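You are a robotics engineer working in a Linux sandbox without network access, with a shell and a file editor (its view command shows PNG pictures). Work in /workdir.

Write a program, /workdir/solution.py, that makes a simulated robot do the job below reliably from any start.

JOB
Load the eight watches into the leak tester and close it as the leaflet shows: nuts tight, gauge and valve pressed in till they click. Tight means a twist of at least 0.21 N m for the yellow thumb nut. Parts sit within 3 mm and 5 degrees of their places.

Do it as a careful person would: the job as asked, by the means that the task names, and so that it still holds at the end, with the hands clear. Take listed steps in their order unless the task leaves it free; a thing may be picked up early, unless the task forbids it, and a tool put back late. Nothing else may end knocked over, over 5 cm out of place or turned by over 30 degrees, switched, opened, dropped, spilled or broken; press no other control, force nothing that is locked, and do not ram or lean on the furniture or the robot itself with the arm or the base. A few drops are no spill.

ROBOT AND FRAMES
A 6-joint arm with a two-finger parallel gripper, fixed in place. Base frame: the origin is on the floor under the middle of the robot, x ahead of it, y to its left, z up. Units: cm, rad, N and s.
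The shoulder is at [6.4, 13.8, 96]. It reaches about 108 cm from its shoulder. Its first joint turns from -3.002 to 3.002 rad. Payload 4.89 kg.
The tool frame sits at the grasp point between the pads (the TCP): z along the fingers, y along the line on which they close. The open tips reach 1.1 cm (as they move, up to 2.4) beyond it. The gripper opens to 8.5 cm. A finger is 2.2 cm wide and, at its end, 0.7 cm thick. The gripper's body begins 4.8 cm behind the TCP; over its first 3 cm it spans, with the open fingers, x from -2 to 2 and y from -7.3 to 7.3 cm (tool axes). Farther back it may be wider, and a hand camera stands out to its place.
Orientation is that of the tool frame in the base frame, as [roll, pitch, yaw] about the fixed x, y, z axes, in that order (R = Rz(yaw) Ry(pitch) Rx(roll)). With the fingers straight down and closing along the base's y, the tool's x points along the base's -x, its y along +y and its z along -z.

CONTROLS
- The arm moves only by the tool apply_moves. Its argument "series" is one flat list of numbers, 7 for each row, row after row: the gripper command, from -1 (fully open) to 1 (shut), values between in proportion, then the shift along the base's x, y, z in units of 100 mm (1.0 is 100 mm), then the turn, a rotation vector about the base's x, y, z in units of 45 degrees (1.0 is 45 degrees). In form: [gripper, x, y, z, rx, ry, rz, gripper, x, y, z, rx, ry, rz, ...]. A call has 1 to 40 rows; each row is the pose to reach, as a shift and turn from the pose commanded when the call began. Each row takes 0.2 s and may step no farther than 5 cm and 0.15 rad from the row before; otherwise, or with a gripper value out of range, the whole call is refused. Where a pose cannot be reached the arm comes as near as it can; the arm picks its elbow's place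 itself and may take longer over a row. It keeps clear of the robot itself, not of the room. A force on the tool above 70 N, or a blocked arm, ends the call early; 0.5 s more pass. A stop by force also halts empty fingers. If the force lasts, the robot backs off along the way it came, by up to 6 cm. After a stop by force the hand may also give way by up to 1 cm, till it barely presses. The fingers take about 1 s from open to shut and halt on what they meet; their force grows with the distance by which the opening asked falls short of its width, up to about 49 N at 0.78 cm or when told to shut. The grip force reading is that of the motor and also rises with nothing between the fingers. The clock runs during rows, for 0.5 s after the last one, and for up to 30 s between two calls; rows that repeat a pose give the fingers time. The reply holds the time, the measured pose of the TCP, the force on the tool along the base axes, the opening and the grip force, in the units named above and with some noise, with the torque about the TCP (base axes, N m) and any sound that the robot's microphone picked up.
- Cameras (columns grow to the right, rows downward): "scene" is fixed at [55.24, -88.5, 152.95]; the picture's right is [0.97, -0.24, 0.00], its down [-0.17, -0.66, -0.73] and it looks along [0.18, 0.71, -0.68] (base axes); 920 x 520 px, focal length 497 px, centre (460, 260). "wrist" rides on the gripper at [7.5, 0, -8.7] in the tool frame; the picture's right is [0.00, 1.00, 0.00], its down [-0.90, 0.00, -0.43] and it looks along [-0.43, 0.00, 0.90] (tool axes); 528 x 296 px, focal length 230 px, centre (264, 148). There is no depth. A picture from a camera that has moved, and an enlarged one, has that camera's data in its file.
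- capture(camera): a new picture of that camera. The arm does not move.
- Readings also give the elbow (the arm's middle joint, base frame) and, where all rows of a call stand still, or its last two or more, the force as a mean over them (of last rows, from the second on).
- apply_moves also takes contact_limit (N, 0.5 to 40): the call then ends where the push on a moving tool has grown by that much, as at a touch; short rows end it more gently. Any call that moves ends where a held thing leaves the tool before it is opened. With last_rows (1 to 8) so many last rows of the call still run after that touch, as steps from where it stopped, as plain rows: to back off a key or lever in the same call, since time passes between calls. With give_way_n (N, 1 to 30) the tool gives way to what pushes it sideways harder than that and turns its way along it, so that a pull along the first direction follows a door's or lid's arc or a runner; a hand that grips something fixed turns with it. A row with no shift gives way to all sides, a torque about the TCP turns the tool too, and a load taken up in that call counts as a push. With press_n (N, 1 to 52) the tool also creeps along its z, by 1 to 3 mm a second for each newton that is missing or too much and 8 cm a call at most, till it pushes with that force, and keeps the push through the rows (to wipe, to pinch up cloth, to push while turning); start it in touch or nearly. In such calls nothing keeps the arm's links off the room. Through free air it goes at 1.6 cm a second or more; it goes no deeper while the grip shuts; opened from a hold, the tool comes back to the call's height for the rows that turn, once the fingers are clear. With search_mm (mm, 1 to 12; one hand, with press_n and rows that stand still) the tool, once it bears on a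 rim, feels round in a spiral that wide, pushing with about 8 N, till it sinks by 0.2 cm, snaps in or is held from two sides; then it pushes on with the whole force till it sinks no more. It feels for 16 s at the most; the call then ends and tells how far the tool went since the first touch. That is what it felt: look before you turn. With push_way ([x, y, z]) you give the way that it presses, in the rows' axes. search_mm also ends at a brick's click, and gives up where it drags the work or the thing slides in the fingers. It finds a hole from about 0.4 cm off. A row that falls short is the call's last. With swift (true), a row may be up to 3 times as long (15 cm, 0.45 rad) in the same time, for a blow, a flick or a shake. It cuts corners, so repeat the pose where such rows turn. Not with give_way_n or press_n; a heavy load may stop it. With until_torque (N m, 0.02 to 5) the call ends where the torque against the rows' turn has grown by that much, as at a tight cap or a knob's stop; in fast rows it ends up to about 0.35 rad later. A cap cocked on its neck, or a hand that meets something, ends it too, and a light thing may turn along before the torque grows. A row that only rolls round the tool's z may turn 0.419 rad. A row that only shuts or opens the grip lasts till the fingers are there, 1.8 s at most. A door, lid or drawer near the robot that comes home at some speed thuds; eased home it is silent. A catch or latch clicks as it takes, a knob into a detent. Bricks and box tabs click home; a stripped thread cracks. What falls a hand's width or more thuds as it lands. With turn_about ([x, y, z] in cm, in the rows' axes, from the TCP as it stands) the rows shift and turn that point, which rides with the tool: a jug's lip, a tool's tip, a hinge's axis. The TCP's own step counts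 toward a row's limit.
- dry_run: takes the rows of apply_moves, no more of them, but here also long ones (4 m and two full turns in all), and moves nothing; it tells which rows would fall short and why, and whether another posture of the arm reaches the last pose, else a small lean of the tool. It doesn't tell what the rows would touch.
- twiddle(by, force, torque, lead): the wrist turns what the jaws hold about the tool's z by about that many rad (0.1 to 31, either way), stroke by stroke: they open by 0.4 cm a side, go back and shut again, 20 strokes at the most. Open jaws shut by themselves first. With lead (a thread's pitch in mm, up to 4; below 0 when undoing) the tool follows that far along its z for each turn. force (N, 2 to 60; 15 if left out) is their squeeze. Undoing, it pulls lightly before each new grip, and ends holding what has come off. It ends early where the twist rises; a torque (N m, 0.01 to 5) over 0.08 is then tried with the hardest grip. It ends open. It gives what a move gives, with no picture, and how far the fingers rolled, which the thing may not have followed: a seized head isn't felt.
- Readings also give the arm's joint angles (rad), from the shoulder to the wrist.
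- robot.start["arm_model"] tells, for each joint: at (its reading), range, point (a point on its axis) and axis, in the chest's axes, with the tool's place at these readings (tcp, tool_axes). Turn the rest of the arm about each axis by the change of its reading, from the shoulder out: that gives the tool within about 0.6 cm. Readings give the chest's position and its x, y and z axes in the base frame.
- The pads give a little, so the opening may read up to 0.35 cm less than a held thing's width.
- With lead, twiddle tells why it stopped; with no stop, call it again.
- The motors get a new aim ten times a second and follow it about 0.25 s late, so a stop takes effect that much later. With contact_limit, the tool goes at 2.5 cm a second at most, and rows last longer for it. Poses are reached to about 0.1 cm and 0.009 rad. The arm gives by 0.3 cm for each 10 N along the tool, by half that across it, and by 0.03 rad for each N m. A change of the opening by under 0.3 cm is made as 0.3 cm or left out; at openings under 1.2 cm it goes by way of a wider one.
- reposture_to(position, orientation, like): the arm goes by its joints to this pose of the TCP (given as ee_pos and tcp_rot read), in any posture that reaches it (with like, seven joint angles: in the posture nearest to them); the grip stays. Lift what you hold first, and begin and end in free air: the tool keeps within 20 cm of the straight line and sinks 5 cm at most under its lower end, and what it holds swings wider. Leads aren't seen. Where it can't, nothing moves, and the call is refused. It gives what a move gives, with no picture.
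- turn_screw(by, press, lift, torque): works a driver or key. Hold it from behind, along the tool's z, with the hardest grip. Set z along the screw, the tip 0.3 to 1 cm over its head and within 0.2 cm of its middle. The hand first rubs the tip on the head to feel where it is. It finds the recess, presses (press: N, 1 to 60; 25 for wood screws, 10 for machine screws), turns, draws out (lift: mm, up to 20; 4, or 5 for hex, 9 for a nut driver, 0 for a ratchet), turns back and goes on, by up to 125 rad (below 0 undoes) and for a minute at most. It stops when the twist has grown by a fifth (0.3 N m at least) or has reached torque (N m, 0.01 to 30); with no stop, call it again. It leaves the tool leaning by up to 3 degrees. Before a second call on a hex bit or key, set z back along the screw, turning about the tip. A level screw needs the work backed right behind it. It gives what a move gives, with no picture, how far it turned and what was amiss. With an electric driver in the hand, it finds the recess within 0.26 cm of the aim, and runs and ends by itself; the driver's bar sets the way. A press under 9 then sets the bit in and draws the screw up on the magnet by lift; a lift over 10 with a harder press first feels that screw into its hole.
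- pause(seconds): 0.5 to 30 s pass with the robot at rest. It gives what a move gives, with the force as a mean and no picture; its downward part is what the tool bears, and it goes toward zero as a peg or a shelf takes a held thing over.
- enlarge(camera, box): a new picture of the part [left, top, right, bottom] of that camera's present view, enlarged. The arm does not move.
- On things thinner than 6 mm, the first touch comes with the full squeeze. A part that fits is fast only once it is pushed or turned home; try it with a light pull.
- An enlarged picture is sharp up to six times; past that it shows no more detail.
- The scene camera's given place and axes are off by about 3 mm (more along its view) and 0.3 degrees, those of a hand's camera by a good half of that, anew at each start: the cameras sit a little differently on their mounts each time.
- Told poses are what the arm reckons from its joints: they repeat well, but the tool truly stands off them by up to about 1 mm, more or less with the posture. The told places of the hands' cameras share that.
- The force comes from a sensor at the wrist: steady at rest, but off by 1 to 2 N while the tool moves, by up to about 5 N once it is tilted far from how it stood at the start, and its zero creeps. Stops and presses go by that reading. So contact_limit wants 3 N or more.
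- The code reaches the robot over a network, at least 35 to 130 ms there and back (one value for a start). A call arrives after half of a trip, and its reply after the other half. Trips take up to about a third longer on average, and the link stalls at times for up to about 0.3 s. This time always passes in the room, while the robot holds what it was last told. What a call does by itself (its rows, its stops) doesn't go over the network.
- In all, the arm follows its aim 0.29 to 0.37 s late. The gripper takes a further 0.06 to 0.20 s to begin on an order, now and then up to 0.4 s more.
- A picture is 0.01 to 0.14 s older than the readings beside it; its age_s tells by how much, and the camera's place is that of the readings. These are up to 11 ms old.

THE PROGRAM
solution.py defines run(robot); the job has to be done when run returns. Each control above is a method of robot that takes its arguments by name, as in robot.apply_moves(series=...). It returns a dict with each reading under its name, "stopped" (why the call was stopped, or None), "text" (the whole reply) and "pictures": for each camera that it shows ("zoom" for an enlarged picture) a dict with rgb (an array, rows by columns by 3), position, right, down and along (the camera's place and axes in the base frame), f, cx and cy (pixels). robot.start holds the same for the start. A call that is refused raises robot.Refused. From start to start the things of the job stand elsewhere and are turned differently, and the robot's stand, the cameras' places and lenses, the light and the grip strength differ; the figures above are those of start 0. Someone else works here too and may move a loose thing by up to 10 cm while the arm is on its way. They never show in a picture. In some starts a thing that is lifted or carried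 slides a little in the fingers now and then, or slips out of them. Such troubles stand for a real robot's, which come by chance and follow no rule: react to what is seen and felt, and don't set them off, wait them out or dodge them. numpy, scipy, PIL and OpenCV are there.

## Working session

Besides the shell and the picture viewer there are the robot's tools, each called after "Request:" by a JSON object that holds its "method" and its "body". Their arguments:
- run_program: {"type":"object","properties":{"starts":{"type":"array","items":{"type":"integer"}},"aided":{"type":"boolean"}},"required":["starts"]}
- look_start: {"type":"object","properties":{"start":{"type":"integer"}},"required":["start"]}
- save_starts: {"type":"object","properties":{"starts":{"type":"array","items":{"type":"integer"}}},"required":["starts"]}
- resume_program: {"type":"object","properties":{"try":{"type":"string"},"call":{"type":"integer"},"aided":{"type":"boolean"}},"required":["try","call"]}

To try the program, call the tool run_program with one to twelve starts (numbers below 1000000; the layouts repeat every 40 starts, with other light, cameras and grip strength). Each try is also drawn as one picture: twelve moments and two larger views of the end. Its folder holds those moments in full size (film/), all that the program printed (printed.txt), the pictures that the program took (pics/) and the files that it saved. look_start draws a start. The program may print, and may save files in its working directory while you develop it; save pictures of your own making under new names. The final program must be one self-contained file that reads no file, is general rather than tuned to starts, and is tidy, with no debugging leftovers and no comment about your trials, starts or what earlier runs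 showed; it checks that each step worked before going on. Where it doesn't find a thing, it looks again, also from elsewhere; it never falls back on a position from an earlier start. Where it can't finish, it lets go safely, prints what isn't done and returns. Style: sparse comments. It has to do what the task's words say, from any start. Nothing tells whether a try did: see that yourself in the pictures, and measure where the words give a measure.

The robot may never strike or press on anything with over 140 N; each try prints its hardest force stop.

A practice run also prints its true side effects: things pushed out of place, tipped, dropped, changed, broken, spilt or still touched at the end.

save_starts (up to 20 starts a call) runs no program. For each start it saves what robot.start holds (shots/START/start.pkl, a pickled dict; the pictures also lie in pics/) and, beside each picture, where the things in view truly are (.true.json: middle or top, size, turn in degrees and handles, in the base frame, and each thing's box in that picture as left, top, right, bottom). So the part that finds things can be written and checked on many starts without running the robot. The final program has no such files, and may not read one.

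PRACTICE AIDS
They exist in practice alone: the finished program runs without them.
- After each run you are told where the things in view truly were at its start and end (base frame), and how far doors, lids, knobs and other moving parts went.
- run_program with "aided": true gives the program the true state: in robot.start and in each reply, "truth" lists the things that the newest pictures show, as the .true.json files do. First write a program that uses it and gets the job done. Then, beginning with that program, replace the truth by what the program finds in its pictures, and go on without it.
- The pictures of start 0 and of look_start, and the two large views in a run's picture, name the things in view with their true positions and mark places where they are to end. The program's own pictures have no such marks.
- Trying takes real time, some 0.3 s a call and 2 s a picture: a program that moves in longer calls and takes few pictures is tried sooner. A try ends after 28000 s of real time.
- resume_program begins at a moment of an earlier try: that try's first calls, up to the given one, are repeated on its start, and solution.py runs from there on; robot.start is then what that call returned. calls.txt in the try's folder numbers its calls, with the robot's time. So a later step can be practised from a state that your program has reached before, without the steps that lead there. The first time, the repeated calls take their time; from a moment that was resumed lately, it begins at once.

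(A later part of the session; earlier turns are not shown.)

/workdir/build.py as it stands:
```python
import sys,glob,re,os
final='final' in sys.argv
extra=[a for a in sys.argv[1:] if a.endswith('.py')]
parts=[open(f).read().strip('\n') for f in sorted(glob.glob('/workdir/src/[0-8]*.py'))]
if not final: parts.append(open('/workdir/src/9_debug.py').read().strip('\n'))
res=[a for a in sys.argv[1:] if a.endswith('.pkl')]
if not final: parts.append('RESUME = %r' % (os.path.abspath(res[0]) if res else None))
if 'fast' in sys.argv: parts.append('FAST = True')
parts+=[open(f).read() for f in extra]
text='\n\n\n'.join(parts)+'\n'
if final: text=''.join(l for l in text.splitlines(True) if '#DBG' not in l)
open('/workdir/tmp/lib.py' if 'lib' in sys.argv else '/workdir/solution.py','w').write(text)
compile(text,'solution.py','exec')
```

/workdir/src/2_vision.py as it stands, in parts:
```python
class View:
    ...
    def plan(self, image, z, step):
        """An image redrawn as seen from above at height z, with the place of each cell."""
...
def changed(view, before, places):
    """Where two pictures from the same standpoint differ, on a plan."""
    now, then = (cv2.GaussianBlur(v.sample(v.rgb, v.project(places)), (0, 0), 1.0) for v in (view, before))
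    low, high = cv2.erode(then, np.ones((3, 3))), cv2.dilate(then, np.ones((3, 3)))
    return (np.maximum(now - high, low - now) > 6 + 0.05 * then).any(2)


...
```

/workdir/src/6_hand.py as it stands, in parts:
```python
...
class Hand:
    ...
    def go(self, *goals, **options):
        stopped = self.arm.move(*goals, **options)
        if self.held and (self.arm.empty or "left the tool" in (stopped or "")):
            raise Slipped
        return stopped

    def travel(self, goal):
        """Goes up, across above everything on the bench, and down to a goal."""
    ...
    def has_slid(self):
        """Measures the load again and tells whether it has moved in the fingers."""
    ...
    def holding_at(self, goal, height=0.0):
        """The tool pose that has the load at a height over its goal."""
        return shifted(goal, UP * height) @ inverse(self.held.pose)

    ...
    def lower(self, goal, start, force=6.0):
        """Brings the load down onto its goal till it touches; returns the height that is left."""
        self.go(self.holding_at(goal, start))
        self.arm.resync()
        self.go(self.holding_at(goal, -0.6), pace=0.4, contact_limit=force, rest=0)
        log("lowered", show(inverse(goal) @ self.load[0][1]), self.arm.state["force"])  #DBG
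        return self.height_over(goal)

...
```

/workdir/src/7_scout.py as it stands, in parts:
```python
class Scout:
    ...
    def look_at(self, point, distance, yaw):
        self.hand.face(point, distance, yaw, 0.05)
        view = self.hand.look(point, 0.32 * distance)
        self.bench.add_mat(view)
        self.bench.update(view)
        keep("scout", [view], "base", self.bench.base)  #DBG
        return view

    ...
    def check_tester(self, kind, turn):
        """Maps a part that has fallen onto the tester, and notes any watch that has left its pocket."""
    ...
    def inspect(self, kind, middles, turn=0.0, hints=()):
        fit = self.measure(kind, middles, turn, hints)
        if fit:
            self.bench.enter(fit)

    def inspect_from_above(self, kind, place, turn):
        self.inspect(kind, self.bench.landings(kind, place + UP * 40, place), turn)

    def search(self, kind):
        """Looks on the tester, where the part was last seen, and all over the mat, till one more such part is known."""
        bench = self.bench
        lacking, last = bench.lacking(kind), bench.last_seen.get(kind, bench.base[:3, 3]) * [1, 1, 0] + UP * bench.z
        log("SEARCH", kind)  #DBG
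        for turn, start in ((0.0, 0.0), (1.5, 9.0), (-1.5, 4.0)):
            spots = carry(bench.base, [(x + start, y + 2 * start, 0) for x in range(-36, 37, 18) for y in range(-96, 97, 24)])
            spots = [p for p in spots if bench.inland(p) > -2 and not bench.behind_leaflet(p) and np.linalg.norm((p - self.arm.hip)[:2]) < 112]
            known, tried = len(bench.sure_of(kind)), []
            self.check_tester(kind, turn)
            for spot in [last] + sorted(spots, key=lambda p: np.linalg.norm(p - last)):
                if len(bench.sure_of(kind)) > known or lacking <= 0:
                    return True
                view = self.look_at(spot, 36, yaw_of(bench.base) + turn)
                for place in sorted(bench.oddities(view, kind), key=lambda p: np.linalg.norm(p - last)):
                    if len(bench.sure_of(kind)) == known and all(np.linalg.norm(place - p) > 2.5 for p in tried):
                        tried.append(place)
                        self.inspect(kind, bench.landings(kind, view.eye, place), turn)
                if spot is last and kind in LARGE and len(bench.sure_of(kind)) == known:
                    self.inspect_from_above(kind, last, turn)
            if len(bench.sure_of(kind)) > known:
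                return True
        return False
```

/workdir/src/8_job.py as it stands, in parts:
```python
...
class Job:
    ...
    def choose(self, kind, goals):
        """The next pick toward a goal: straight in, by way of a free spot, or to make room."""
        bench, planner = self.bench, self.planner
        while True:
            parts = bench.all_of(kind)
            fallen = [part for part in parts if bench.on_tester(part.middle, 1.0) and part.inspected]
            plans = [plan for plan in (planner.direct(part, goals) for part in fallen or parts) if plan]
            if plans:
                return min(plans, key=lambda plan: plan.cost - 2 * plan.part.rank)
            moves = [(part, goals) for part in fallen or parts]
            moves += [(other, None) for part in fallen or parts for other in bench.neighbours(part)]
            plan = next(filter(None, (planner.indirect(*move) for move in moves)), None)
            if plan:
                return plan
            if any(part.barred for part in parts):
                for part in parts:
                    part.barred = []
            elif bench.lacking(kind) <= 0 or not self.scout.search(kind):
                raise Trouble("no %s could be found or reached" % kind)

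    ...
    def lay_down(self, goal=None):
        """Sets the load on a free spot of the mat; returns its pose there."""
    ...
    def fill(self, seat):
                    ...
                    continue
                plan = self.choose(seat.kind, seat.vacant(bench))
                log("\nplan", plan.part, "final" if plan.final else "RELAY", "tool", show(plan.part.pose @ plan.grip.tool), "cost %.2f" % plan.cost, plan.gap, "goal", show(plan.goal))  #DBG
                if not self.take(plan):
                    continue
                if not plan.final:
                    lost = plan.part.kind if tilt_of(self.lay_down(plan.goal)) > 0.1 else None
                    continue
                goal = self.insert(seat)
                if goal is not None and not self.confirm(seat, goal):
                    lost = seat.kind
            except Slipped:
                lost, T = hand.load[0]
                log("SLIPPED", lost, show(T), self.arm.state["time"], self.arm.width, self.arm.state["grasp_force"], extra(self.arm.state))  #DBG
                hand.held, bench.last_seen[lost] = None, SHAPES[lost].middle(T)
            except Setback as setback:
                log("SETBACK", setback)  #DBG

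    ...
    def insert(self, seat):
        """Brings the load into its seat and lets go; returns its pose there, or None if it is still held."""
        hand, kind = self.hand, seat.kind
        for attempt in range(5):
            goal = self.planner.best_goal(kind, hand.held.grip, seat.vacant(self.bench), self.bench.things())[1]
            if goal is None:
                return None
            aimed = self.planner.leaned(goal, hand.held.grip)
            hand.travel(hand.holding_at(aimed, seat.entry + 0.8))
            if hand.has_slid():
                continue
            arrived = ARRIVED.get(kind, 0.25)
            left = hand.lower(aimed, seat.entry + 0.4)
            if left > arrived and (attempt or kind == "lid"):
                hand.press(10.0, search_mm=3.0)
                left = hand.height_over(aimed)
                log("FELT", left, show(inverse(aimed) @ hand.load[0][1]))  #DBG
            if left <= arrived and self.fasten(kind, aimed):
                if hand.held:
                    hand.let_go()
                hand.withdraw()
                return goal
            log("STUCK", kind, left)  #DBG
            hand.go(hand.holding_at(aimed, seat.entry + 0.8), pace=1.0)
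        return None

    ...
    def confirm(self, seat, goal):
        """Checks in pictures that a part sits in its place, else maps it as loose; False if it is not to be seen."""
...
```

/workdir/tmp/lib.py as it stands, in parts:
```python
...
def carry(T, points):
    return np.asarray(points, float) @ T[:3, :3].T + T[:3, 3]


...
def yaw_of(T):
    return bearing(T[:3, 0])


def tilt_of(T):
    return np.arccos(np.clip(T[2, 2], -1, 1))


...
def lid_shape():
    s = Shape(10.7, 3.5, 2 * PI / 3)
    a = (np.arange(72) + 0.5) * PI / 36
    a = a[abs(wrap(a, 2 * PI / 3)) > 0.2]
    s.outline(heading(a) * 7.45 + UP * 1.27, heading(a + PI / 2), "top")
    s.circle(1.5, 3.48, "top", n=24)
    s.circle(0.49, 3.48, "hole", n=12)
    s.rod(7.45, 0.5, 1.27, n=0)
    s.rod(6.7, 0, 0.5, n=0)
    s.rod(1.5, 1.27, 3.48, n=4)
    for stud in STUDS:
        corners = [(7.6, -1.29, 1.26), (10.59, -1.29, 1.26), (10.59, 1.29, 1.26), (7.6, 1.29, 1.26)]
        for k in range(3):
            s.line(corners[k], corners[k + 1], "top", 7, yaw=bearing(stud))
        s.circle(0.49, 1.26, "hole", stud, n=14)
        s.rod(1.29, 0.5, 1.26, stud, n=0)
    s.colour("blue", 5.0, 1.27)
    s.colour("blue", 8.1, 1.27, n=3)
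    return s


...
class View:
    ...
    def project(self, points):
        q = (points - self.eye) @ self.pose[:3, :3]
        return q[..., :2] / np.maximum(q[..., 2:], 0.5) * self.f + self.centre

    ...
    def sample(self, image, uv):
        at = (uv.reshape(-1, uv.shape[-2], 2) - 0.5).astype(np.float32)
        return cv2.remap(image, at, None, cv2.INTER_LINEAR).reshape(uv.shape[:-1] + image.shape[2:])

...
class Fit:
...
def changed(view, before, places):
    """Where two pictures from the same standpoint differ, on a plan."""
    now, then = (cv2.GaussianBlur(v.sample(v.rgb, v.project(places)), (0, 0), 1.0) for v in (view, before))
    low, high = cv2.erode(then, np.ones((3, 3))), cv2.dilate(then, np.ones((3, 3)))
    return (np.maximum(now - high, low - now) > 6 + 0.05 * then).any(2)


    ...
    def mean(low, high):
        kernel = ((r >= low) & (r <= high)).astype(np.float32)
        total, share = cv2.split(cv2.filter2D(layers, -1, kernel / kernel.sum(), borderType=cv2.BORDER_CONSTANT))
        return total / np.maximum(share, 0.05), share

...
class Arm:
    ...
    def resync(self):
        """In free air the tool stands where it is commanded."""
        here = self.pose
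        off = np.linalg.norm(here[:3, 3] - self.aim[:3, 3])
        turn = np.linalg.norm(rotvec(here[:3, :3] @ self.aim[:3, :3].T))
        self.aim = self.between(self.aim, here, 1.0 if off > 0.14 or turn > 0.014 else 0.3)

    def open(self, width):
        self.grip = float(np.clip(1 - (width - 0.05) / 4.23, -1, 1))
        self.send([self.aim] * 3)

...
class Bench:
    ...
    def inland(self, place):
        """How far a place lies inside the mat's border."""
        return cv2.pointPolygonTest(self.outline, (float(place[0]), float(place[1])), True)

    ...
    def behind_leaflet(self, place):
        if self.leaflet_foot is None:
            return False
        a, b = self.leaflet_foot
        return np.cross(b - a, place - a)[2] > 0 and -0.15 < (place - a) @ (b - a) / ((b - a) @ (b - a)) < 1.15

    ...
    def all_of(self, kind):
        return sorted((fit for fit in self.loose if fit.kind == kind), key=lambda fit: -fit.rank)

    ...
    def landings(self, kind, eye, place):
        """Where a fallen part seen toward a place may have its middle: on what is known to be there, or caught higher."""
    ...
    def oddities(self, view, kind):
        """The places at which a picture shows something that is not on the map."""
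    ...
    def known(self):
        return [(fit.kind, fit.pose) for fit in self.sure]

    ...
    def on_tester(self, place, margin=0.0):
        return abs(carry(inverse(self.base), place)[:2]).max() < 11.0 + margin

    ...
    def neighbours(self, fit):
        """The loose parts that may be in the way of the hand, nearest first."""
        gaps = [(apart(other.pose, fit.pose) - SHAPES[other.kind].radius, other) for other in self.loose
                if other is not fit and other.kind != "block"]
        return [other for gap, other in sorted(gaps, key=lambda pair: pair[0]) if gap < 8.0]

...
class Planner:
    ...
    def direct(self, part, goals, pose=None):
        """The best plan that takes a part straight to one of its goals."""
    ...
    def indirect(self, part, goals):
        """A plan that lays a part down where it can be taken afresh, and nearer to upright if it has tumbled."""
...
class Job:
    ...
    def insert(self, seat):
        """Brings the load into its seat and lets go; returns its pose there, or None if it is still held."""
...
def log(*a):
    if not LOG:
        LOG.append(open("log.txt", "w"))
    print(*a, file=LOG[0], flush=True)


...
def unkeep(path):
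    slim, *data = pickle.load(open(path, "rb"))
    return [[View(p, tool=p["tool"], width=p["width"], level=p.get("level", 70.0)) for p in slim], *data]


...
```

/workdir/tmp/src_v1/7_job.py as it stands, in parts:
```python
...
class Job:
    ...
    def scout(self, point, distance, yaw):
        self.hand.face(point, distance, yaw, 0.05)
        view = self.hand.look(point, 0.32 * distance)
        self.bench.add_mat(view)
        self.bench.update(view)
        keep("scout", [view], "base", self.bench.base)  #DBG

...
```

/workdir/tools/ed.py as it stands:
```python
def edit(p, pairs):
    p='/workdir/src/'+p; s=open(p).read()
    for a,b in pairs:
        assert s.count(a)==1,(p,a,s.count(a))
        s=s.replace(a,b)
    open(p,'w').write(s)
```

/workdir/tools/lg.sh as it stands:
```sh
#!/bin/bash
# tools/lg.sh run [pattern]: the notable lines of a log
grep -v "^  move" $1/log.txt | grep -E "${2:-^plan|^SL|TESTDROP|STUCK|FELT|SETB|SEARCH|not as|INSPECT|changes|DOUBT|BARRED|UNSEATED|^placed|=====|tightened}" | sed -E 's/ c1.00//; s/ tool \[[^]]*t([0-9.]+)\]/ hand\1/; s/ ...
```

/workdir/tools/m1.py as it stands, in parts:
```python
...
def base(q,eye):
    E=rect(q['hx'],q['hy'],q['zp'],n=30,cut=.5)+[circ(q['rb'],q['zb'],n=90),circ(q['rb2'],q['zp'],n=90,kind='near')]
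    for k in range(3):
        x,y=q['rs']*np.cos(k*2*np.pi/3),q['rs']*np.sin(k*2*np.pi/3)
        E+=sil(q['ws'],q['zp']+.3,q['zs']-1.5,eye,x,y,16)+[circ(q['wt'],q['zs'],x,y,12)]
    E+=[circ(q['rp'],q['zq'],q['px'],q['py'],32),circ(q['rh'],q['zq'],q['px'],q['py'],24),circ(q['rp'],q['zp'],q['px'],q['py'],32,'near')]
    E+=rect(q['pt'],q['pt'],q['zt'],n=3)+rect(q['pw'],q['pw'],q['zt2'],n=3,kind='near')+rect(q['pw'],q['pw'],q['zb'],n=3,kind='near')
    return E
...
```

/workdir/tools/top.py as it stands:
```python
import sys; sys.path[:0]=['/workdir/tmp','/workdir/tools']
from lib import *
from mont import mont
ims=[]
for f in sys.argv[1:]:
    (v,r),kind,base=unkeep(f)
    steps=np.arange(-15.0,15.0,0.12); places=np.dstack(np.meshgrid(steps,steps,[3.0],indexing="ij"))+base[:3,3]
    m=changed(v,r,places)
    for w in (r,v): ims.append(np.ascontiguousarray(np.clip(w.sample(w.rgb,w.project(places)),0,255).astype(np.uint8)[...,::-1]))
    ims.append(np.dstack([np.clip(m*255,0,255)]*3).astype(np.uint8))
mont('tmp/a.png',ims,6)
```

```bash
cd /workdir && python3 build.py lib && cat > tmp/t1.py <<'E'
import sys,glob; sys.path[:0]=['/workdir/tmp','/workdir/tools']
from lib import *
for f in sorted(glob.glob('runs/017_start*/k*_top_*')):
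    (v,r),kind,base=unkeep(f)
    steps=np.arange(-15.0,15.0,0.12); places=np.dstack(np.meshgrid(steps,steps,[3.0],indexing="ij"))+base[:3,3]
    now,then=(cv2.GaussianBlur(w.sample(w.rgb,w.project(places)),(0,0),1.0) for w in (v,r))
    ok=(then.min(2)>5)&(now.min(2)>5)
    out=[]
    for lo,hi in ((10,50),(50,90),(90,140),(140,200),(200,256)):
        m=ok&(then[...,1]>lo)&(then[...,1]<=hi)
        out.append(np.round(np.median((now/np.maximum(then,1))[m],0),2).tolist() if m.sum()>30 else None)
    print(f,out, np.round(v.eye-r.eye,2), round(changed(v,r,places).mean(),3))
E
python3 tmp/t1.py; tools/lg.sh runs/017_start8 | head -60
```

```text
runs/017_start0/k021_top_watch.pkl [[1.0800000429153442, 1.090000033378601, 1.100000023841858], [1.0800000429153442, 1.0700000524520874, 1.0700000524520874], [1.059999942779541, 1.059999942779541, 1.059999942779541], [1.059999942779541, 1.059999942779541, 1.059999942779541], [1.059999942779541, 1.059999942779541, 1.059999942779541]] [0.03 0.03 0.06] 0.068
runs/017_start0/k031_top_watch.pkl [[1.0700000524520874, 1.0800000429153442, 1.0800000429153442], [1.059999942779541, 1.059999942779541, 1.059999942779541], [1.0499999523162842, 1.0499999523162842, 1.0499999523162842], [1.0499999523162842, 1.0499999523162842, 1.0499999523162842], [1.0499999523162842, 1.0499999523162842, 1.0499999523162842]] [ 0.1   0.02 -0.  ] 0.029
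runs/017_start0/k042_top_watch.pkl [[0.9300000071525574, 0.9200000166893005, 0.9100000262260437], [0.9100000262260437, 0.9200000166893005, 0.9200000166893005], [0.9300000071525574, 0.9300000071525574, 0.9300000071525574], [0.9300000071525574, 0.9300000071525574, 0.9399999976158142], [0.9399999976158142, 0.9399999976158142, 0.9399999976158142]] [-0.04  0.05  0.  ] 0.064
runs/017_start0/k052_top_watch.pkl [[0.9800000190734863, 0.9800000190734863, 0.9800000190734863], [0.9700000286102295, 0.9800000190734863, 0.9700000286102295], [0.9700000286102295, 0.9700000286102295, 0.9700000286102295], [0.9800000190734863, 0.9800000190734863, 0.9800000190734863], [0.9800000190734863, 0.9800000190734863, 0.9800000190734863]] [-0.   -0.02 -0.01] 0.051
runs/017_start8/k021_top_watch.pkl [[1.1699999570846558, 1.2200000286102295, 1.2400000095367432], [1.190000057220459, 1.1699999570846558, 1.1799999475479126], [1.149999976158142, 1.149999976158142, 1.149999976158142], [1.149999976158142, 1.149999976158142, 1.149999976158142], [1.0800000429153442, 1.1299999952316284, 1.1299999952316284]] [ 0.05 -0.02 -0.01] 0.694
runs/017_start8/k038_top_watch.pkl [[1.0, 1.0099999904632568, 1.0199999809265137], [1.0, 0.9900000095367432, 0.9900000095367432], [0.9900000095367432, 0.9900000095367432, 0.9900000095367432], [0.9900000095367432, 0.9900000095367432, 0.9900000095367432], [0.9900000095367432, 0.9900000095367432, 0.9900000095367432]] [ 0.03  0.03 -0.  ] 0.045
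runs/017_start8/k053_top_watch.pkl [[0.9900000095367432, 0.9900000095367432, 0.9900000095367432], [0.9800000190734863, 0.9800000190734863, 0.9800000190734863], [0.9900000095367432, 0.9900000095367432, 0.9900000095367432], [0.9900000095367432, 0.9900000095367432, 0.9900000095367432], [0.9900000095367432, 0.9900000095367432, 0.9900000095367432]] [-0.03  0.01 -0.03] 0.028
runs/017_start8/k065_top_watch.pkl [[0.9599999785423279, 0.949999988079071, 0.949999988079071], [0.9399999976158142, 0.949999988079071, 0.949999988079071], [0.9599999785423279, 0.9599999785423279, 0.949999988079071], [0.9599999785423279, 0.9599999785423279, 0.9599999785423279], [0.9599999785423279, 0.9599999785423279, 0.9599999785423279]] [ 0.13 -0.05 -0.04] 0.028
===== ring call 31 time 54.8 cpu 7
plan ring[89.40 31.31 75.33 y-0.0 t0.3] s0.85 n196 final hand179.7 cost 0.40 0.8 to0.0
placed ring[81.08 -13.45 75.49 y-29.9 t0.5] s0.91 n104 [0.07 0.08 -0.08 y-0.0 t0.5]
===== lower disc call 49 time 89.6 cpu 8
plan disc[68.47 32.50 73.98 y80.1 t0.1] s0.99 n200 final hand179.9 cost 0.43 0.8 to0.0
placed disc[81.04 -13.51 76.80 y90.2 t0.2] s0.91 n234 [-0.02 -0.06 0.03 y0.1 t0.2]
===== lower watches call 71 time 126.5 cpu 10
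plan watch[69.12 -34.17 73.97 y86.5 t0.0] s0.79 n100 final hand180.0 cost 0.58 0.8 to0.1
TESTDROP watch
SLIPPED watch [79.33 -20.91 86.63 y-32.9 t0.4] 147.9 5.48 0.2 
SEARCH watch
changes [[80.9, -13.9, 77.0], [72.5, -26.0, 77.0]]
INSPECT [ 80.9 -13.8  79.1] 3 watch[79.24 -13.05 83.23 y81.6 t139.2] s0.36 c0.93 n144 TRUTH [([77.8, -14.4, 78.0], 43.0, 173)]
INSPECT [ 72.  -26.8  74.8] 2 watch[73.51 -24.60 76.84 y-74.7 t97.4] s0.28 c0.65 n184 TRUTH [([62.0, -35.0, 74.5], -67.0, 0)]
plan watch[69.25 -49.27 73.97 y82.7 t0.1] s0.70 n100 final hand179.9 cost 0.49 0.8 to0.1
placed watch[85.02 -13.39 77.08 y0.2 t1.7] s0.97 n100 [0.08 0.11 -0.11 y0.1 t1.7]
plan watch[59.46 -43.58 73.96 y8.8 t0.0] s0.87 c0.86 n100 final hand180.0 cost 0.62 0.8 to0.1
TESTDROP watch
SLIPPED watch [78.76 -11.49 88.22 y99.9 t35.7] 301.0 5.48 0.0 
SEARCH watch
changes [[77.2, -7.3, 77.0]]
INSPECT [77.2 -7.2 76.8] 6 watch[77.64 -7.74 77.11 y26.2 t42.6] s0.78 c0.86 n274 TRUTH [([77.5, -7.5, 77.5], -154.0, 42)]
plan watch[77.64 -7.74 77.11 y26.2 t42.6] s0.78 c0.86 n274 RELAY hand128.8 cost 1.31 0.8 to0.0
plan watch[76.00 4.00 73.97 y56.2 t0.0] s0.00 c0.00 n0 final hand180.0 cost 0.66 0.8 to0.1
placed watch[81.02 -9.61 77.18 y90.2 t0.3] s0.96 c0.89 n100 [0.01 0.02 -0.01 y0.0 t0.3]
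plan watch[66.84 -55.28 73.96 y169.7 t0.1] s0.69 n100 final hand179.9 cost 0.64 0.8 to0.1
TESTDROP watch
SLIPPED watch [79.82 -22.07 88.93 y-82.5 t25.4] 449.8 5.48 0.1 
SEARCH watch
changes []
INSPECT [ 73.6 -31.1  74.9] 1 watch[73.61 -31.11 74.02 y136.7 t0.4] s0.86 c0.98 n300 TRUTH [([73.7, -31.1, 74.5], 137.0, 0)]
plan watch[73.61 -31.11 73.97 y136.7 t0.0] s0.86 c0.98 n300 final hand180.0 cost 0.62 0.8 to0.1
placed watch[81.03 -17.31 77.13 y-90.5 t2.3] s0.84 c0.78 n100 [-0.11 -0.02 -0.05 y-0.6 t2.4]
plan watch[65.85 -43.05 73.96 y152.8 t0.0] s0.67 n100 final hand180.0 cost 0.66 0.8 to0.1
TESTDROP watch
SLIPPED watch [75.25 -20.52 89.24 y-139.1 t39.3] 548.1 5.48 0.1 heard: thud
SEARCH watch
changes []
plan watch[79.54 -31.36 73.97 y25.8 t0.1] s0.78 n100 final hand179.9 cost 0.74 0.8 to0.1
STUCK watch 1.2719754205245266
plan watch[74.00 -32.00 73.97 y-179.4 t0.0] s0.00 c0.00 n0 final hand180.0 cost 0.67 0.8 to0.1
STUCK watch 1.2601554523137253
plan watch[74.00 -32.00 73.97 y-179.7 t0.0] s0.00 c0.00 n0 final hand180.0 cost 0.67 0.8 to0.1
STUCK watch 1.3038949294731452
plan watch[74.00 -32.00 73.97 y-179.6 t0.0] s0.00 c0.00 n0 final hand180.0 cost 0.67 0.8 to0.1
STUCK watch 1.263994230757575
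plan watch[74.00 -32.00 73.97 y-179.8 t0.0] s0.00 c0.00 n0 final hand180.0 cost 0.67 0.8 to0.1
STUCK watch 1.3001451345534747
plan watch[74.00 -32.00 73.97 y-180.0 t0.0] s0.00 c0.00 n0 final hand180.0 cost 0.67 0.8 to0.1
STUCK watch 1.2652025611786257
plan watch[74.00 -32.00 73.97 y-179.6 t0.0] s0.00 c0.00 n0 final hand180.0 cost 0.67 0.8 to0.1
STUCK watch 1.2299078812406492
plan watch[74.00 -32.00 73.97 y-179.9 t0.0] s0.00 c0.00 n0 final hand180.0 cost 0.67 0.8 to0.1
STUCK watch 1.2745552675665834
plan watch[74.00 -32.00 73.97 y179.5 t0.0] s0.00 c0.00 n0 final hand180.0 cost 0.67 0.8 to0.1
STUCK watch 1.1998977028696771
plan watch[74.00 -32.00 73.97 y-179.7 t0.0] s0.00 c0.00 n0 final hand180.0 cost 0.67 0.8 to0.1
STUCK watch 1.2742584509191914
plan watch[74.00 -32.00 73.97 y179.7 t0.0] s0.00 c0.00 n0 final hand180.0 cost 0.67 0.8 to0.1
STUCK watch 1.3087351251897275
```

```bash
cd /workdir && cat > tmp/e.py <<'E'
import sys; sys.path.insert(0,'/workdir/tools')
from ed import edit
edit('2_vision.py',[('''    low, high = cv2.erode(then, np.ones((3, 3))), cv2.dilate(then, np.ones((3, 3)))
''','''    for k in range(3):
        levels = [np.percentile(image[..., k], np.arange(10, 91, 5)) for image in (then, now)]
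        then[..., k] = np.polyval(np.polyfit(*levels, 1), then[..., k]).clip(0, now[..., k].max())
    low, high = cv2.erode(then, np.ones((3, 3))), cv2.dilate(then, np.ones((3, 3)))
'''),('''"""Where two pictures from the same standpoint differ, on a plan."""''','''"""Where two pictures from the same standpoint differ, on a plan, whatever their exposure."""''')])
E
cat tools/ed.py; python3 tmp/e.py && python3 build.py lib && python3 tools/top.py runs/017_start*/k*_top_*
```

```text
def edit(p, pairs):
    p='/workdir/src/'+p; s=open(p).read()
    for a,b in pairs:
        assert s.count(a)==1,(p,a,s.count(a))
        s=s.replace(a,b)
    open(p,'w').write(s)
```

View /workdir/tmp/a.png

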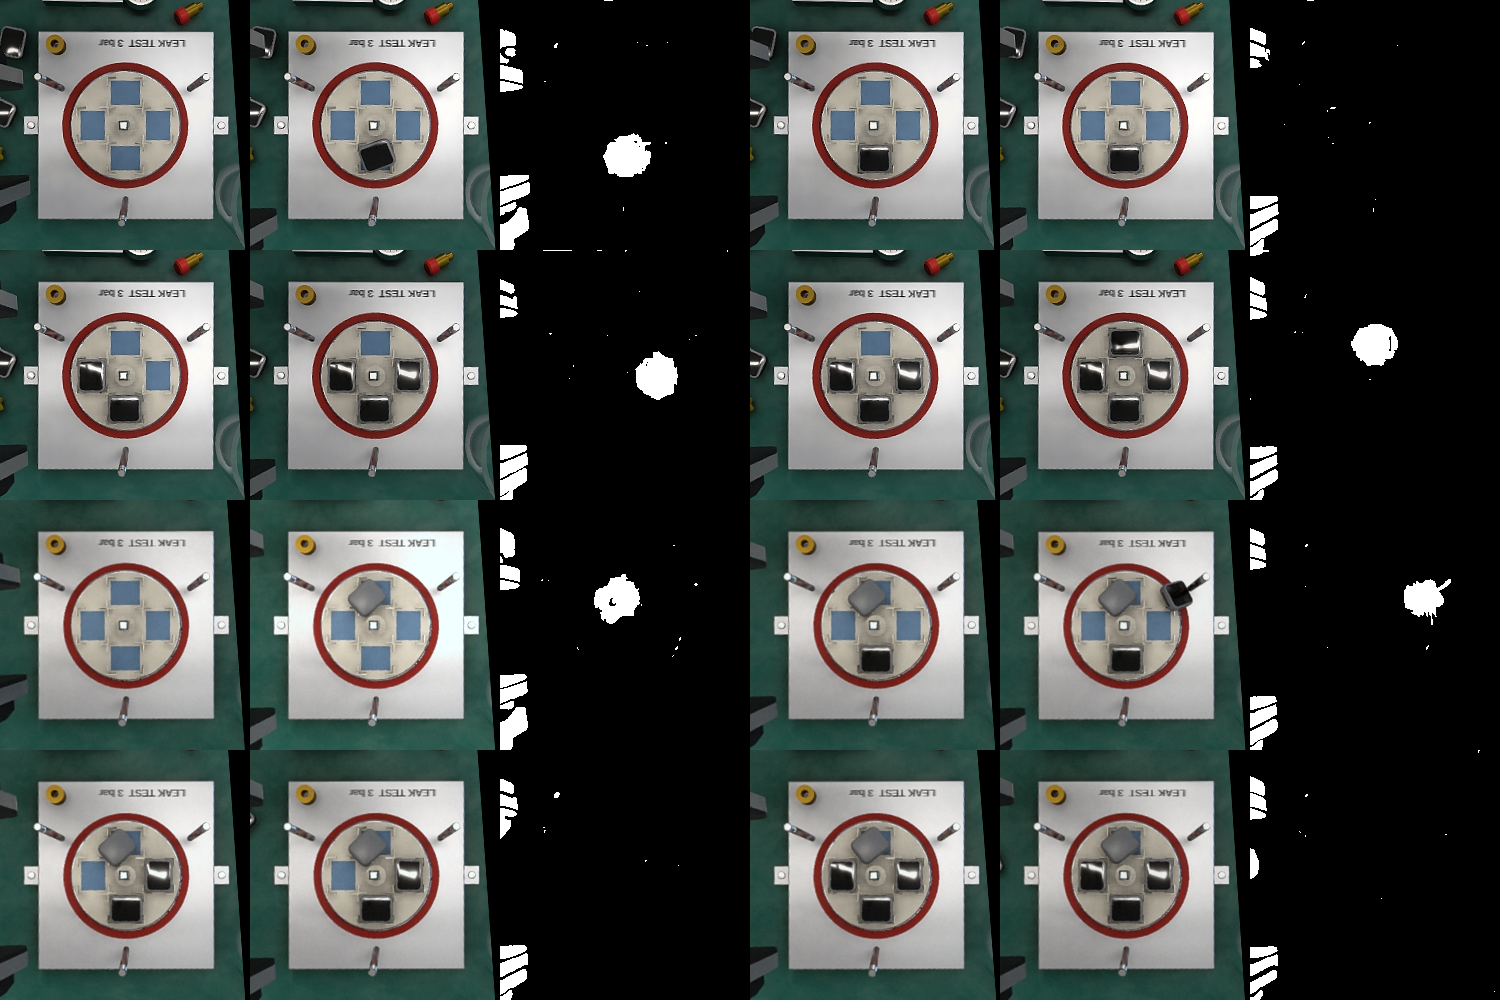

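```bash
cd /workdir && cat > tmp/e.py <<'E'
import sys; sys.path.insert(0,'/workdir/tools')
from ed import edit
s=open('/workdir/src/7_scout.py').read()
i=s.index('    def search(self, kind):')
s=s[:i]+'''    def search(self, kind):
        """Looks on the tester, where a part was last seen, and all over the mat, till all of its kind are known."""
        bench = self.bench
        last = bench.last_seen.get(kind, bench.base[:3, 3]) * [1, 1, 0] + UP * bench.z
        log("SEARCH", kind, bench.lacking(kind))  #DBG
        for turn, start in ((0.0, 0.0), (1.5, 9.0), (-1.5, 4.0)):
            spots = carry(bench.base, [(x + start, y + 2 * start, 0) for x in range(-36, 37, 18) for y in range(-96, 97, 24)])
            spots = [p for p in spots if bench.inland(p) > -2 and not bench.behind_leaflet(p) and np.linalg.norm((p - self.arm.hip)[:2]) < 112]
            tried = []
            self.check_tester(kind, turn)
            for spot in [last] + sorted(spots, key=lambda p: np.linalg.norm(p - last)):
                if bench.lacking(kind) <= 0:
                    return
                view = self.look_at(spot, 36, yaw_of(bench.base) + turn)
                for place in sorted(bench.oddities(view, kind), key=lambda p: np.linalg.norm(p - last)):
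                    if bench.lacking(kind) > 0 and all(np.linalg.norm(place - p) > 2.5 for p in tried):
                        tried.append(place)
                        self.inspect(kind, bench.landings(kind, view.eye, place), turn)
                if spot is last and kind in LARGE and bench.lacking(kind) > 0:
                    self.inspect_from_above(kind, last, turn)

    def finds_more(self, kind):
        lacking = self.bench.lacking(kind)
        if lacking > 0:
            self.search(kind)
        return self.bench.lacking(kind) < lacking

    def check_seat(self, place):
        """Looks whether a part that went missing blocks a seat."""
        for kind in self.bench.last_seen:
            if kind in SMALL and self.bench.lacking(kind) > 0:
                self.inspect_from_above(kind, place, 0.8)
'''
open('/workdir/src/7_scout.py','w').write(s)
edit('8_job.py',[('''            parts = bench.all_of(kind)
            fallen = [part for part in parts if bench.on_tester(part.middle, 1.0) and part.inspected]
            plans = [plan for plan in (planner.direct(part, goals) for part in fallen or parts) if plan]
            if plans:
                return min(plans, key=lambda plan: plan.cost - 2 * plan.part.rank)
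            moves = [(part, goals) for part in fallen or parts]
            moves += [(other, None) for part in fallen or parts for other in bench.neighbours(part)]
''','''            fallen = [part for part in bench.loose if bench.on_tester(part.middle, 1.0) and part.inspected]
            parts = fallen or bench.all_of(kind)
            plans = [plan for plan in (planner.direct(part, goals) for part in parts if part.kind == kind) if plan]
            if plans:
                return min(plans, key=lambda plan: plan.cost - 2 * plan.part.rank)
            moves = [(part, goals if part.kind == kind else None) for part in parts]
            moves += [(other, None) for part in parts for other in bench.neighbours(part)]
'''),
('''            elif bench.lacking(kind) <= 0 or not self.scout.search(kind):''','''            elif not self.scout.finds_more(kind):'''),
('''                goal = self.insert(seat)
                if goal is not None and not self.confirm(seat, goal):
                    lost = seat.kind
''','''                goal = self.insert(seat)
                if goal is None:
                    self.lay_down()
                    self.scout.check_seat(plan.goal[:3, 3])
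                elif not self.confirm(seat, goal):
                    lost = seat.kind
'''),
('''            hand.travel(hand.holding_at(aimed, seat.entry + 0.8))
            if hand.has_slid():''','''            hover = max(seat.entry + 0.8, 2.2)
            hand.travel(hand.holding_at(aimed, hover))
            if hand.has_slid():'''),
('''            if left > arrived and (attempt or kind == "lid"):''','''            if arrived < left < seat.entry + 0.3 and (attempt or kind == "lid"):'''),
('''            hand.go(hand.holding_at(aimed, seat.entry + 0.8), pace=1.0)''','''            hand.go(hand.holding_at(aimed, hover), pace=1.0)'''),
])
edit('6_hand.py',[('''        self.go(self.holding_at(goal, start))
        self.arm.resync()
        self.go(self.holding_at(goal, -0.6), pace=0.4, contact_limit=force, rest=0)
''','''        if not self.go(self.holding_at(goal, start), pace=0.5, contact_limit=force):
            self.arm.resync()
            self.go(self.holding_at(goal, -0.6), pace=0.4, contact_limit=force, rest=0)
''')])
E
python3 tmp/e.py; grep -n "lay_down" src/8_job.py
```

```text
115:    def lay_down(self, goal=None):
150:                    self.lay_down()
161:                    lost = plan.part.kind if tilt_of(self.lay_down(plan.goal)) > 0.1 else None
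165:                    self.lay_down()
345:                    self.lay_down()
```

```bash
cd /workdir && cat >> tmp/drop.py <<'E'
_choose = Job.choose


def test_choose(self, kind, goals):
    for p in [p for p in self.bench.loose if p.inspected and tilt_of(p.pose) > 0.5 and p.kind == kind == "watch" and not self.bench.on_tester(p.middle, 1.0)]:
        plan = self.planner.direct(p, goals) or self.planner.indirect(p, goals)
        log("TESTRIGHT", p, plan is not None)
        if plan:
            return plan
    return _choose(self, kind, goals)


Job.choose = test_choose
E
sed -i 's/TESTDROP|/TESTDROP|TESTRIGHT|/' tools/lg.sh
cat > tmp/cfg.py <<'E'
SEED, OVER, TUMBLE = 1, 0.6, 0.7
CHANCE = {"watch": 0.8}
_steps = Job.steps
Job.steps = lambda self: _steps(self)[:3]
E
python3 build.py fast tmp/drop.py tmp/cfg.py
```

```text
(no output)
```

Request:
{"method": "run_program", "body": {"starts": [0,8,3,11], "aided": true}}

```text
start 0: the program ran to its end; ended at 523 s after 274 calls; force stops 0; side effects: none; picture: runs/018_start0/film.png
truly, at the start (base frame, cm): red sealing ring middle [96.0, 37.1, 75.5], turned -9.0 degrees; clear pressure barrel middle [94.7, 15.5, 77.5], turned 153.0 degrees; blue pressure lid middle [91.9, -37.6, 75.7], turned 172.0 degrees; carousel disc middle [73.4, 44.2, 74.8], turned -125.0 degrees; orange spacer middle [73.2, 15.7, 74.6], turned 2.0 degrees; sealed grey watch middle [84.3, -19.6, 74.5], turned 155.0 degrees; sealed grey watch middle [67.6, -18.9, 74.5], turned -157.0 degrees; sealed grey watch middle [66.9, -36.7, 74.5], turned -93.0 degrees; sealed grey watch middle [75.1, -26.3, 74.5], turned -25.0 degrees; carousel disc middle [72.8, 25.7, 74.8], turned 83.0 degrees; orange spacer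 middle [65.4, 14.0, 74.6], turned 60.0 degrees; sealed grey watch middle [75.5, -17.9, 74.5], turned -101.0 degrees; sealed grey watch middle [68.4, -46.1, 74.5], turned 172.0 degrees; sealed grey watch middle [68.1, -52.6, 74.5], turned 162.0 degrees; sealed grey watch middle [76.5, -40.8, 74.5], turned -72.0 degrees; yellow thumb nut middle [86.5, -58.1, 74.9], turned 74.0 degrees
truly, at the end (base frame, cm): red sealing ring middle [86.0, -3.6, 75.8], turned 35.0 degrees; clear pressure barrel middle [94.7, 15.5, 77.5], turned 153.0 degrees; blue pressure lid middle [91.9, -37.6, 75.7], turned 172.0 degrees; carousel disc middle [73.4, 44.2, 74.8], turned -125.0 degrees; orange spacer middle [73.2, 15.7, 74.6], turned 2.0 degrees; sealed grey watch middle [84.3, -19.6, 74.5], turned 155.0 degrees; sealed grey watch middle [82.1, -3.5, 77.8], turned -180.0 degrees; sealed grey watch middle [89.9, -3.5, 77.8], turned 0.0 degrees; sealed grey watch middle [77.3, -24.4, 74.5], turned 154.0 degrees; carousel disc middle [86.0, -3.5, 77.6], turned 90.0 degrees; orange spacer middle [65.4, 14.0, 74.6], turned 60.0 degrees; sealed grey watch middle [86.0, -7.4, 77.7], turned -89.0 degrees; sealed grey watch middle [68.4, -46.1, 74.5], turned 172.0 degrees; sealed grey watch middle [68.1, -52.6, 74.5], turned 162.0 degrees; sealed grey watch middle [86.0, 0.4, 77.8], turned -90.0 degrees; yellow thumb nut middle [86.5, -58.1, 74.9], turned 74.0 degrees

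start 8: the program ran to its end; ended at 1077 s after 433 calls; force stops 0; side effects: none; picture: runs/018_start8/film.png
truly, at the start (base frame, cm): red sealing ring middle [89.5, 31.3, 75.5], turned -6.0 degrees; clear pressure barrel middle [89.4, 7.1, 77.5], turned 55.0 degrees; blue pressure lid middle [86.6, -40.9, 75.7], turned 69.0 degrees; carousel disc middle [68.5, 32.5, 74.8], turned -100.0 degrees; orange spacer middle [62.8, -9.9, 74.6], turned 170.0 degrees; sealed grey watch middle [62.0, -35.0, 74.5], turned -67.0 degrees; sealed grey watch middle [65.8, -43.3, 74.5], turned -27.0 degrees; sealed grey watch middle [59.6, -43.6, 74.5], turned -171.0 degrees; sealed grey watch middle [61.1, -51.6, 74.5], turned -87.0 degrees; carousel disc middle [66.3, 11.3, 74.8], turned -58.0 degrees; orange spacer middle [63.7, -5.2, 74.6], turned 66.0 degrees; sealed grey watch middle [69.2, -34.3, 74.5], turned -93.0 degrees; sealed grey watch middle [66.8, -55.3, 74.5], turned -11.0 degrees; sealed grey watch middle [86.9, -60.1, 74.5], turned 37.0 degrees; sealed grey watch middle [69.3, -49.3, 74.5], turned -97.0 degrees; yellow thumb nut middle [61.2, -57.6, 74.9], turned 6.0 degrees
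truly, at the end (base frame, cm): red sealing ring middle [81.1, -13.5, 75.8], turned -36.0 degrees; clear pressure barrel middle [89.4, 7.1, 77.5], turned 55.0 degrees; blue pressure lid middle [86.6, -40.9, 75.7], turned 69.0 degrees; carousel disc middle [81.1, -13.5, 77.6], turned -90.0 degrees; orange spacer middle [62.8, -9.9, 74.6], turned 170.0 degrees; sealed grey watch middle [61.9, -34.8, 74.5], turned -67.0 degrees; sealed grey watch middle [84.9, -13.5, 77.8], turned 0.0 degrees; sealed grey watch middle [63.0, -37.2, 75.3], turned -171.0 degrees; sealed grey watch middle [61.1, -51.6, 74.5], turned -87.0 degrees; carousel disc middle [66.3, 11.3, 74.8], turned -58.0 degrees; orange spacer middle [63.7, -5.2, 74.6], turned 66.0 degrees; sealed grey watch middle [69.1, -34.3, 74.5], turned -93.0 degrees; sealed grey watch middle [71.9, -43.9, 75.6], turned -124.0 degrees; sealed grey watch middle [86.9, -60.1, 74.5], turned 37.0 degrees; sealed grey watch middle [81.0, -17.4, 77.8], turned -90.0 degrees; yellow thumb nut middle [61.2, -57.6, 74.9], turned 6.0 degrees
Stopped: the watch could not be fitted. Not done: lower watches.

start 3: the program ran to its end; ended at 462 s after 232 calls; force stops 0; side effects: none; picture: runs/018_start3/film.png
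truly, at the start (base frame, cm): red sealing ring middle [80.1, 22.8, 75.5], turned -15.0 degrees; clear pressure barrel middle [82.8, -0.1, 77.5], turned -67.0 degrees; blue pressure lid middle [76.7, -45.1, 75.7], turned 117.0 degrees; carousel disc middle [61.0, 28.6, 74.8], turned 91.0 degrees; orange spacer middle [49.6, -15.5, 74.6], turned -10.0 degrees; sealed grey watch middle [53.6, -35.4, 74.5], turned -23.0 degrees; sealed grey watch middle [57.6, -62.1, 74.5], turned 119.0 degrees; sealed grey watch middle [76.9, -69.9, 74.5], turned -2.0 degrees; sealed grey watch middle [51.3, -68.9, 74.5], turned 48.0 degrees; carousel disc middle [54.9, 7.3, 74.8], turned -105.0 degrees; orange spacer middle [56.5, -16.2, 74.6], turned -71.0 degrees; sealed grey watch middle [49.0, -48.1, 74.5], turned 157.0 degrees; sealed grey watch middle [49.2, -6.9, 74.5], turned -16.0 degrees; sealed grey watch middle [60.2, -42.5, 74.5], turned -170.0 degrees; sealed grey watch middle [59.7, -52.0, 74.5], turned -117.0 degrees; yellow thumb nut middle [50.1, -63.1, 74.9], turned 178.0 degrees
truly, at the end (base frame, cm): red sealing ring middle [71.0, -18.4, 75.8], turned -44.0 degrees; clear pressure barrel middle [82.8, -0.1, 77.5], turned -67.0 degrees; blue pressure lid middle [76.7, -45.1, 75.7], turned 117.0 degrees; carousel disc middle [71.0, -18.5, 77.6], turned 90.0 degrees; orange spacer middle [49.6, -15.5, 74.6], turned -10.0 degrees; sealed grey watch middle [67.1, -18.4, 77.8], turned 180.0 degrees; sealed grey watch middle [57.6, -62.1, 74.5], turned 119.0 degrees; sealed grey watch middle [76.9, -69.9, 74.5], turned -2.0 degrees; sealed grey watch middle [51.3, -68.9, 74.5], turned 48.0 degrees; carousel disc middle [54.9, 7.3, 74.8], turned -105.0 degrees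; orange spacer middle [56.5, -16.2, 74.6], turned -71.0 degrees; sealed grey watch middle [71.0, -14.5, 77.8], turned -90.0 degrees; sealed grey watch middle [71.0, -22.3, 77.8], turned -90.0 degrees; sealed grey watch middle [74.9, -18.5, 77.8], turned 0.0 degrees; sealed grey watch middle [59.7, -52.0, 74.5], turned -117.0 degrees; yellow thumb nut middle [50.1, -63.1, 74.9], turned 178.0 degrees

start 11: the program ran to its end; ended at 987 s after 404 calls; force stops 0; side effects: none; picture: runs/018_start11/film.png
truly, at the start (base frame, cm): red sealing ring middle [77.1, 21.9, 75.5], turned 1.0 degrees; clear pressure barrel middle [87.3, -2.1, 77.5], turned 14.0 degrees; blue pressure lid middle [85.5, -50.2, 75.7], turned 163.0 degrees; carousel disc middle [59.7, 25.7, 74.8], turned 2.0 degrees; orange spacer middle [59.6, -19.0, 74.6], turned 104.0 degrees; sealed grey watch middle [54.5, -40.1, 74.5], turned -62.0 degrees; sealed grey watch middle [59.1, -47.4, 74.5], turned -99.0 degrees; sealed grey watch middle [58.1, -56.4, 74.5], turned 26.0 degrees; sealed grey watch middle [56.9, -78.7, 74.5], turned 70.0 degrees; carousel disc middle [65.3, -1.6, 74.8], turned -112.0 degrees; orange spacer middle [54.4, -17.9, 74.6], turned -34.0 degrees; sealed grey watch middle [63.8, -38.9, 74.5], turned 35.0 degrees; sealed grey watch middle [67.6, -46.2, 74.5], turned -135.0 degrees; sealed grey watch middle [69.3, -52.3, 74.5], turned -80.0 degrees; sealed grey watch middle [75.6, -65.9, 74.5], turned -127.0 degrees; yellow thumb nut middle [66.6, -60.9, 74.9], turned 172.0 degrees
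truly, at the end (base frame, cm): red sealing ring middle [76.0, -23.4, 75.8], turned -43.0 degrees; clear pressure barrel middle [87.3, -2.1, 77.5], turned 14.0 degrees; blue pressure lid middle [85.5, -50.2, 75.7], turned 163.0 degrees; carousel disc middle [76.0, -23.4, 77.6], turned 0.0 degrees; orange spacer middle [59.6, -19.0, 74.6], turned 104.0 degrees; sealed grey watch middle [76.0, -27.3, 77.8], turned -90.0 degrees; sealed grey watch middle [59.1, -47.4, 74.5], turned -99.0 degrees; sealed grey watch middle [72.0, -23.4, 77.8], turned 180.0 degrees; sealed grey watch middle [56.9, -78.7, 74.5], turned 70.0 degrees; carousel disc middle [65.3, -1.6, 74.8], turned -112.0 degrees; orange spacer middle [54.4, -17.9, 74.6], turned -34.0 degrees; sealed grey watch middle [69.5, -44.0, 74.5], turned 87.0 degrees; sealed grey watch middle [79.8, -23.4, 77.8], turned 180.0 degrees; sealed grey watch middle [76.0, -19.5, 77.8], turned 90.0 degrees; sealed grey watch middle [75.6, -65.9, 74.5], turned -127.0 degrees; yellow thumb nut middle [66.6, -60.9, 74.9], turned 172.0 degrees
```

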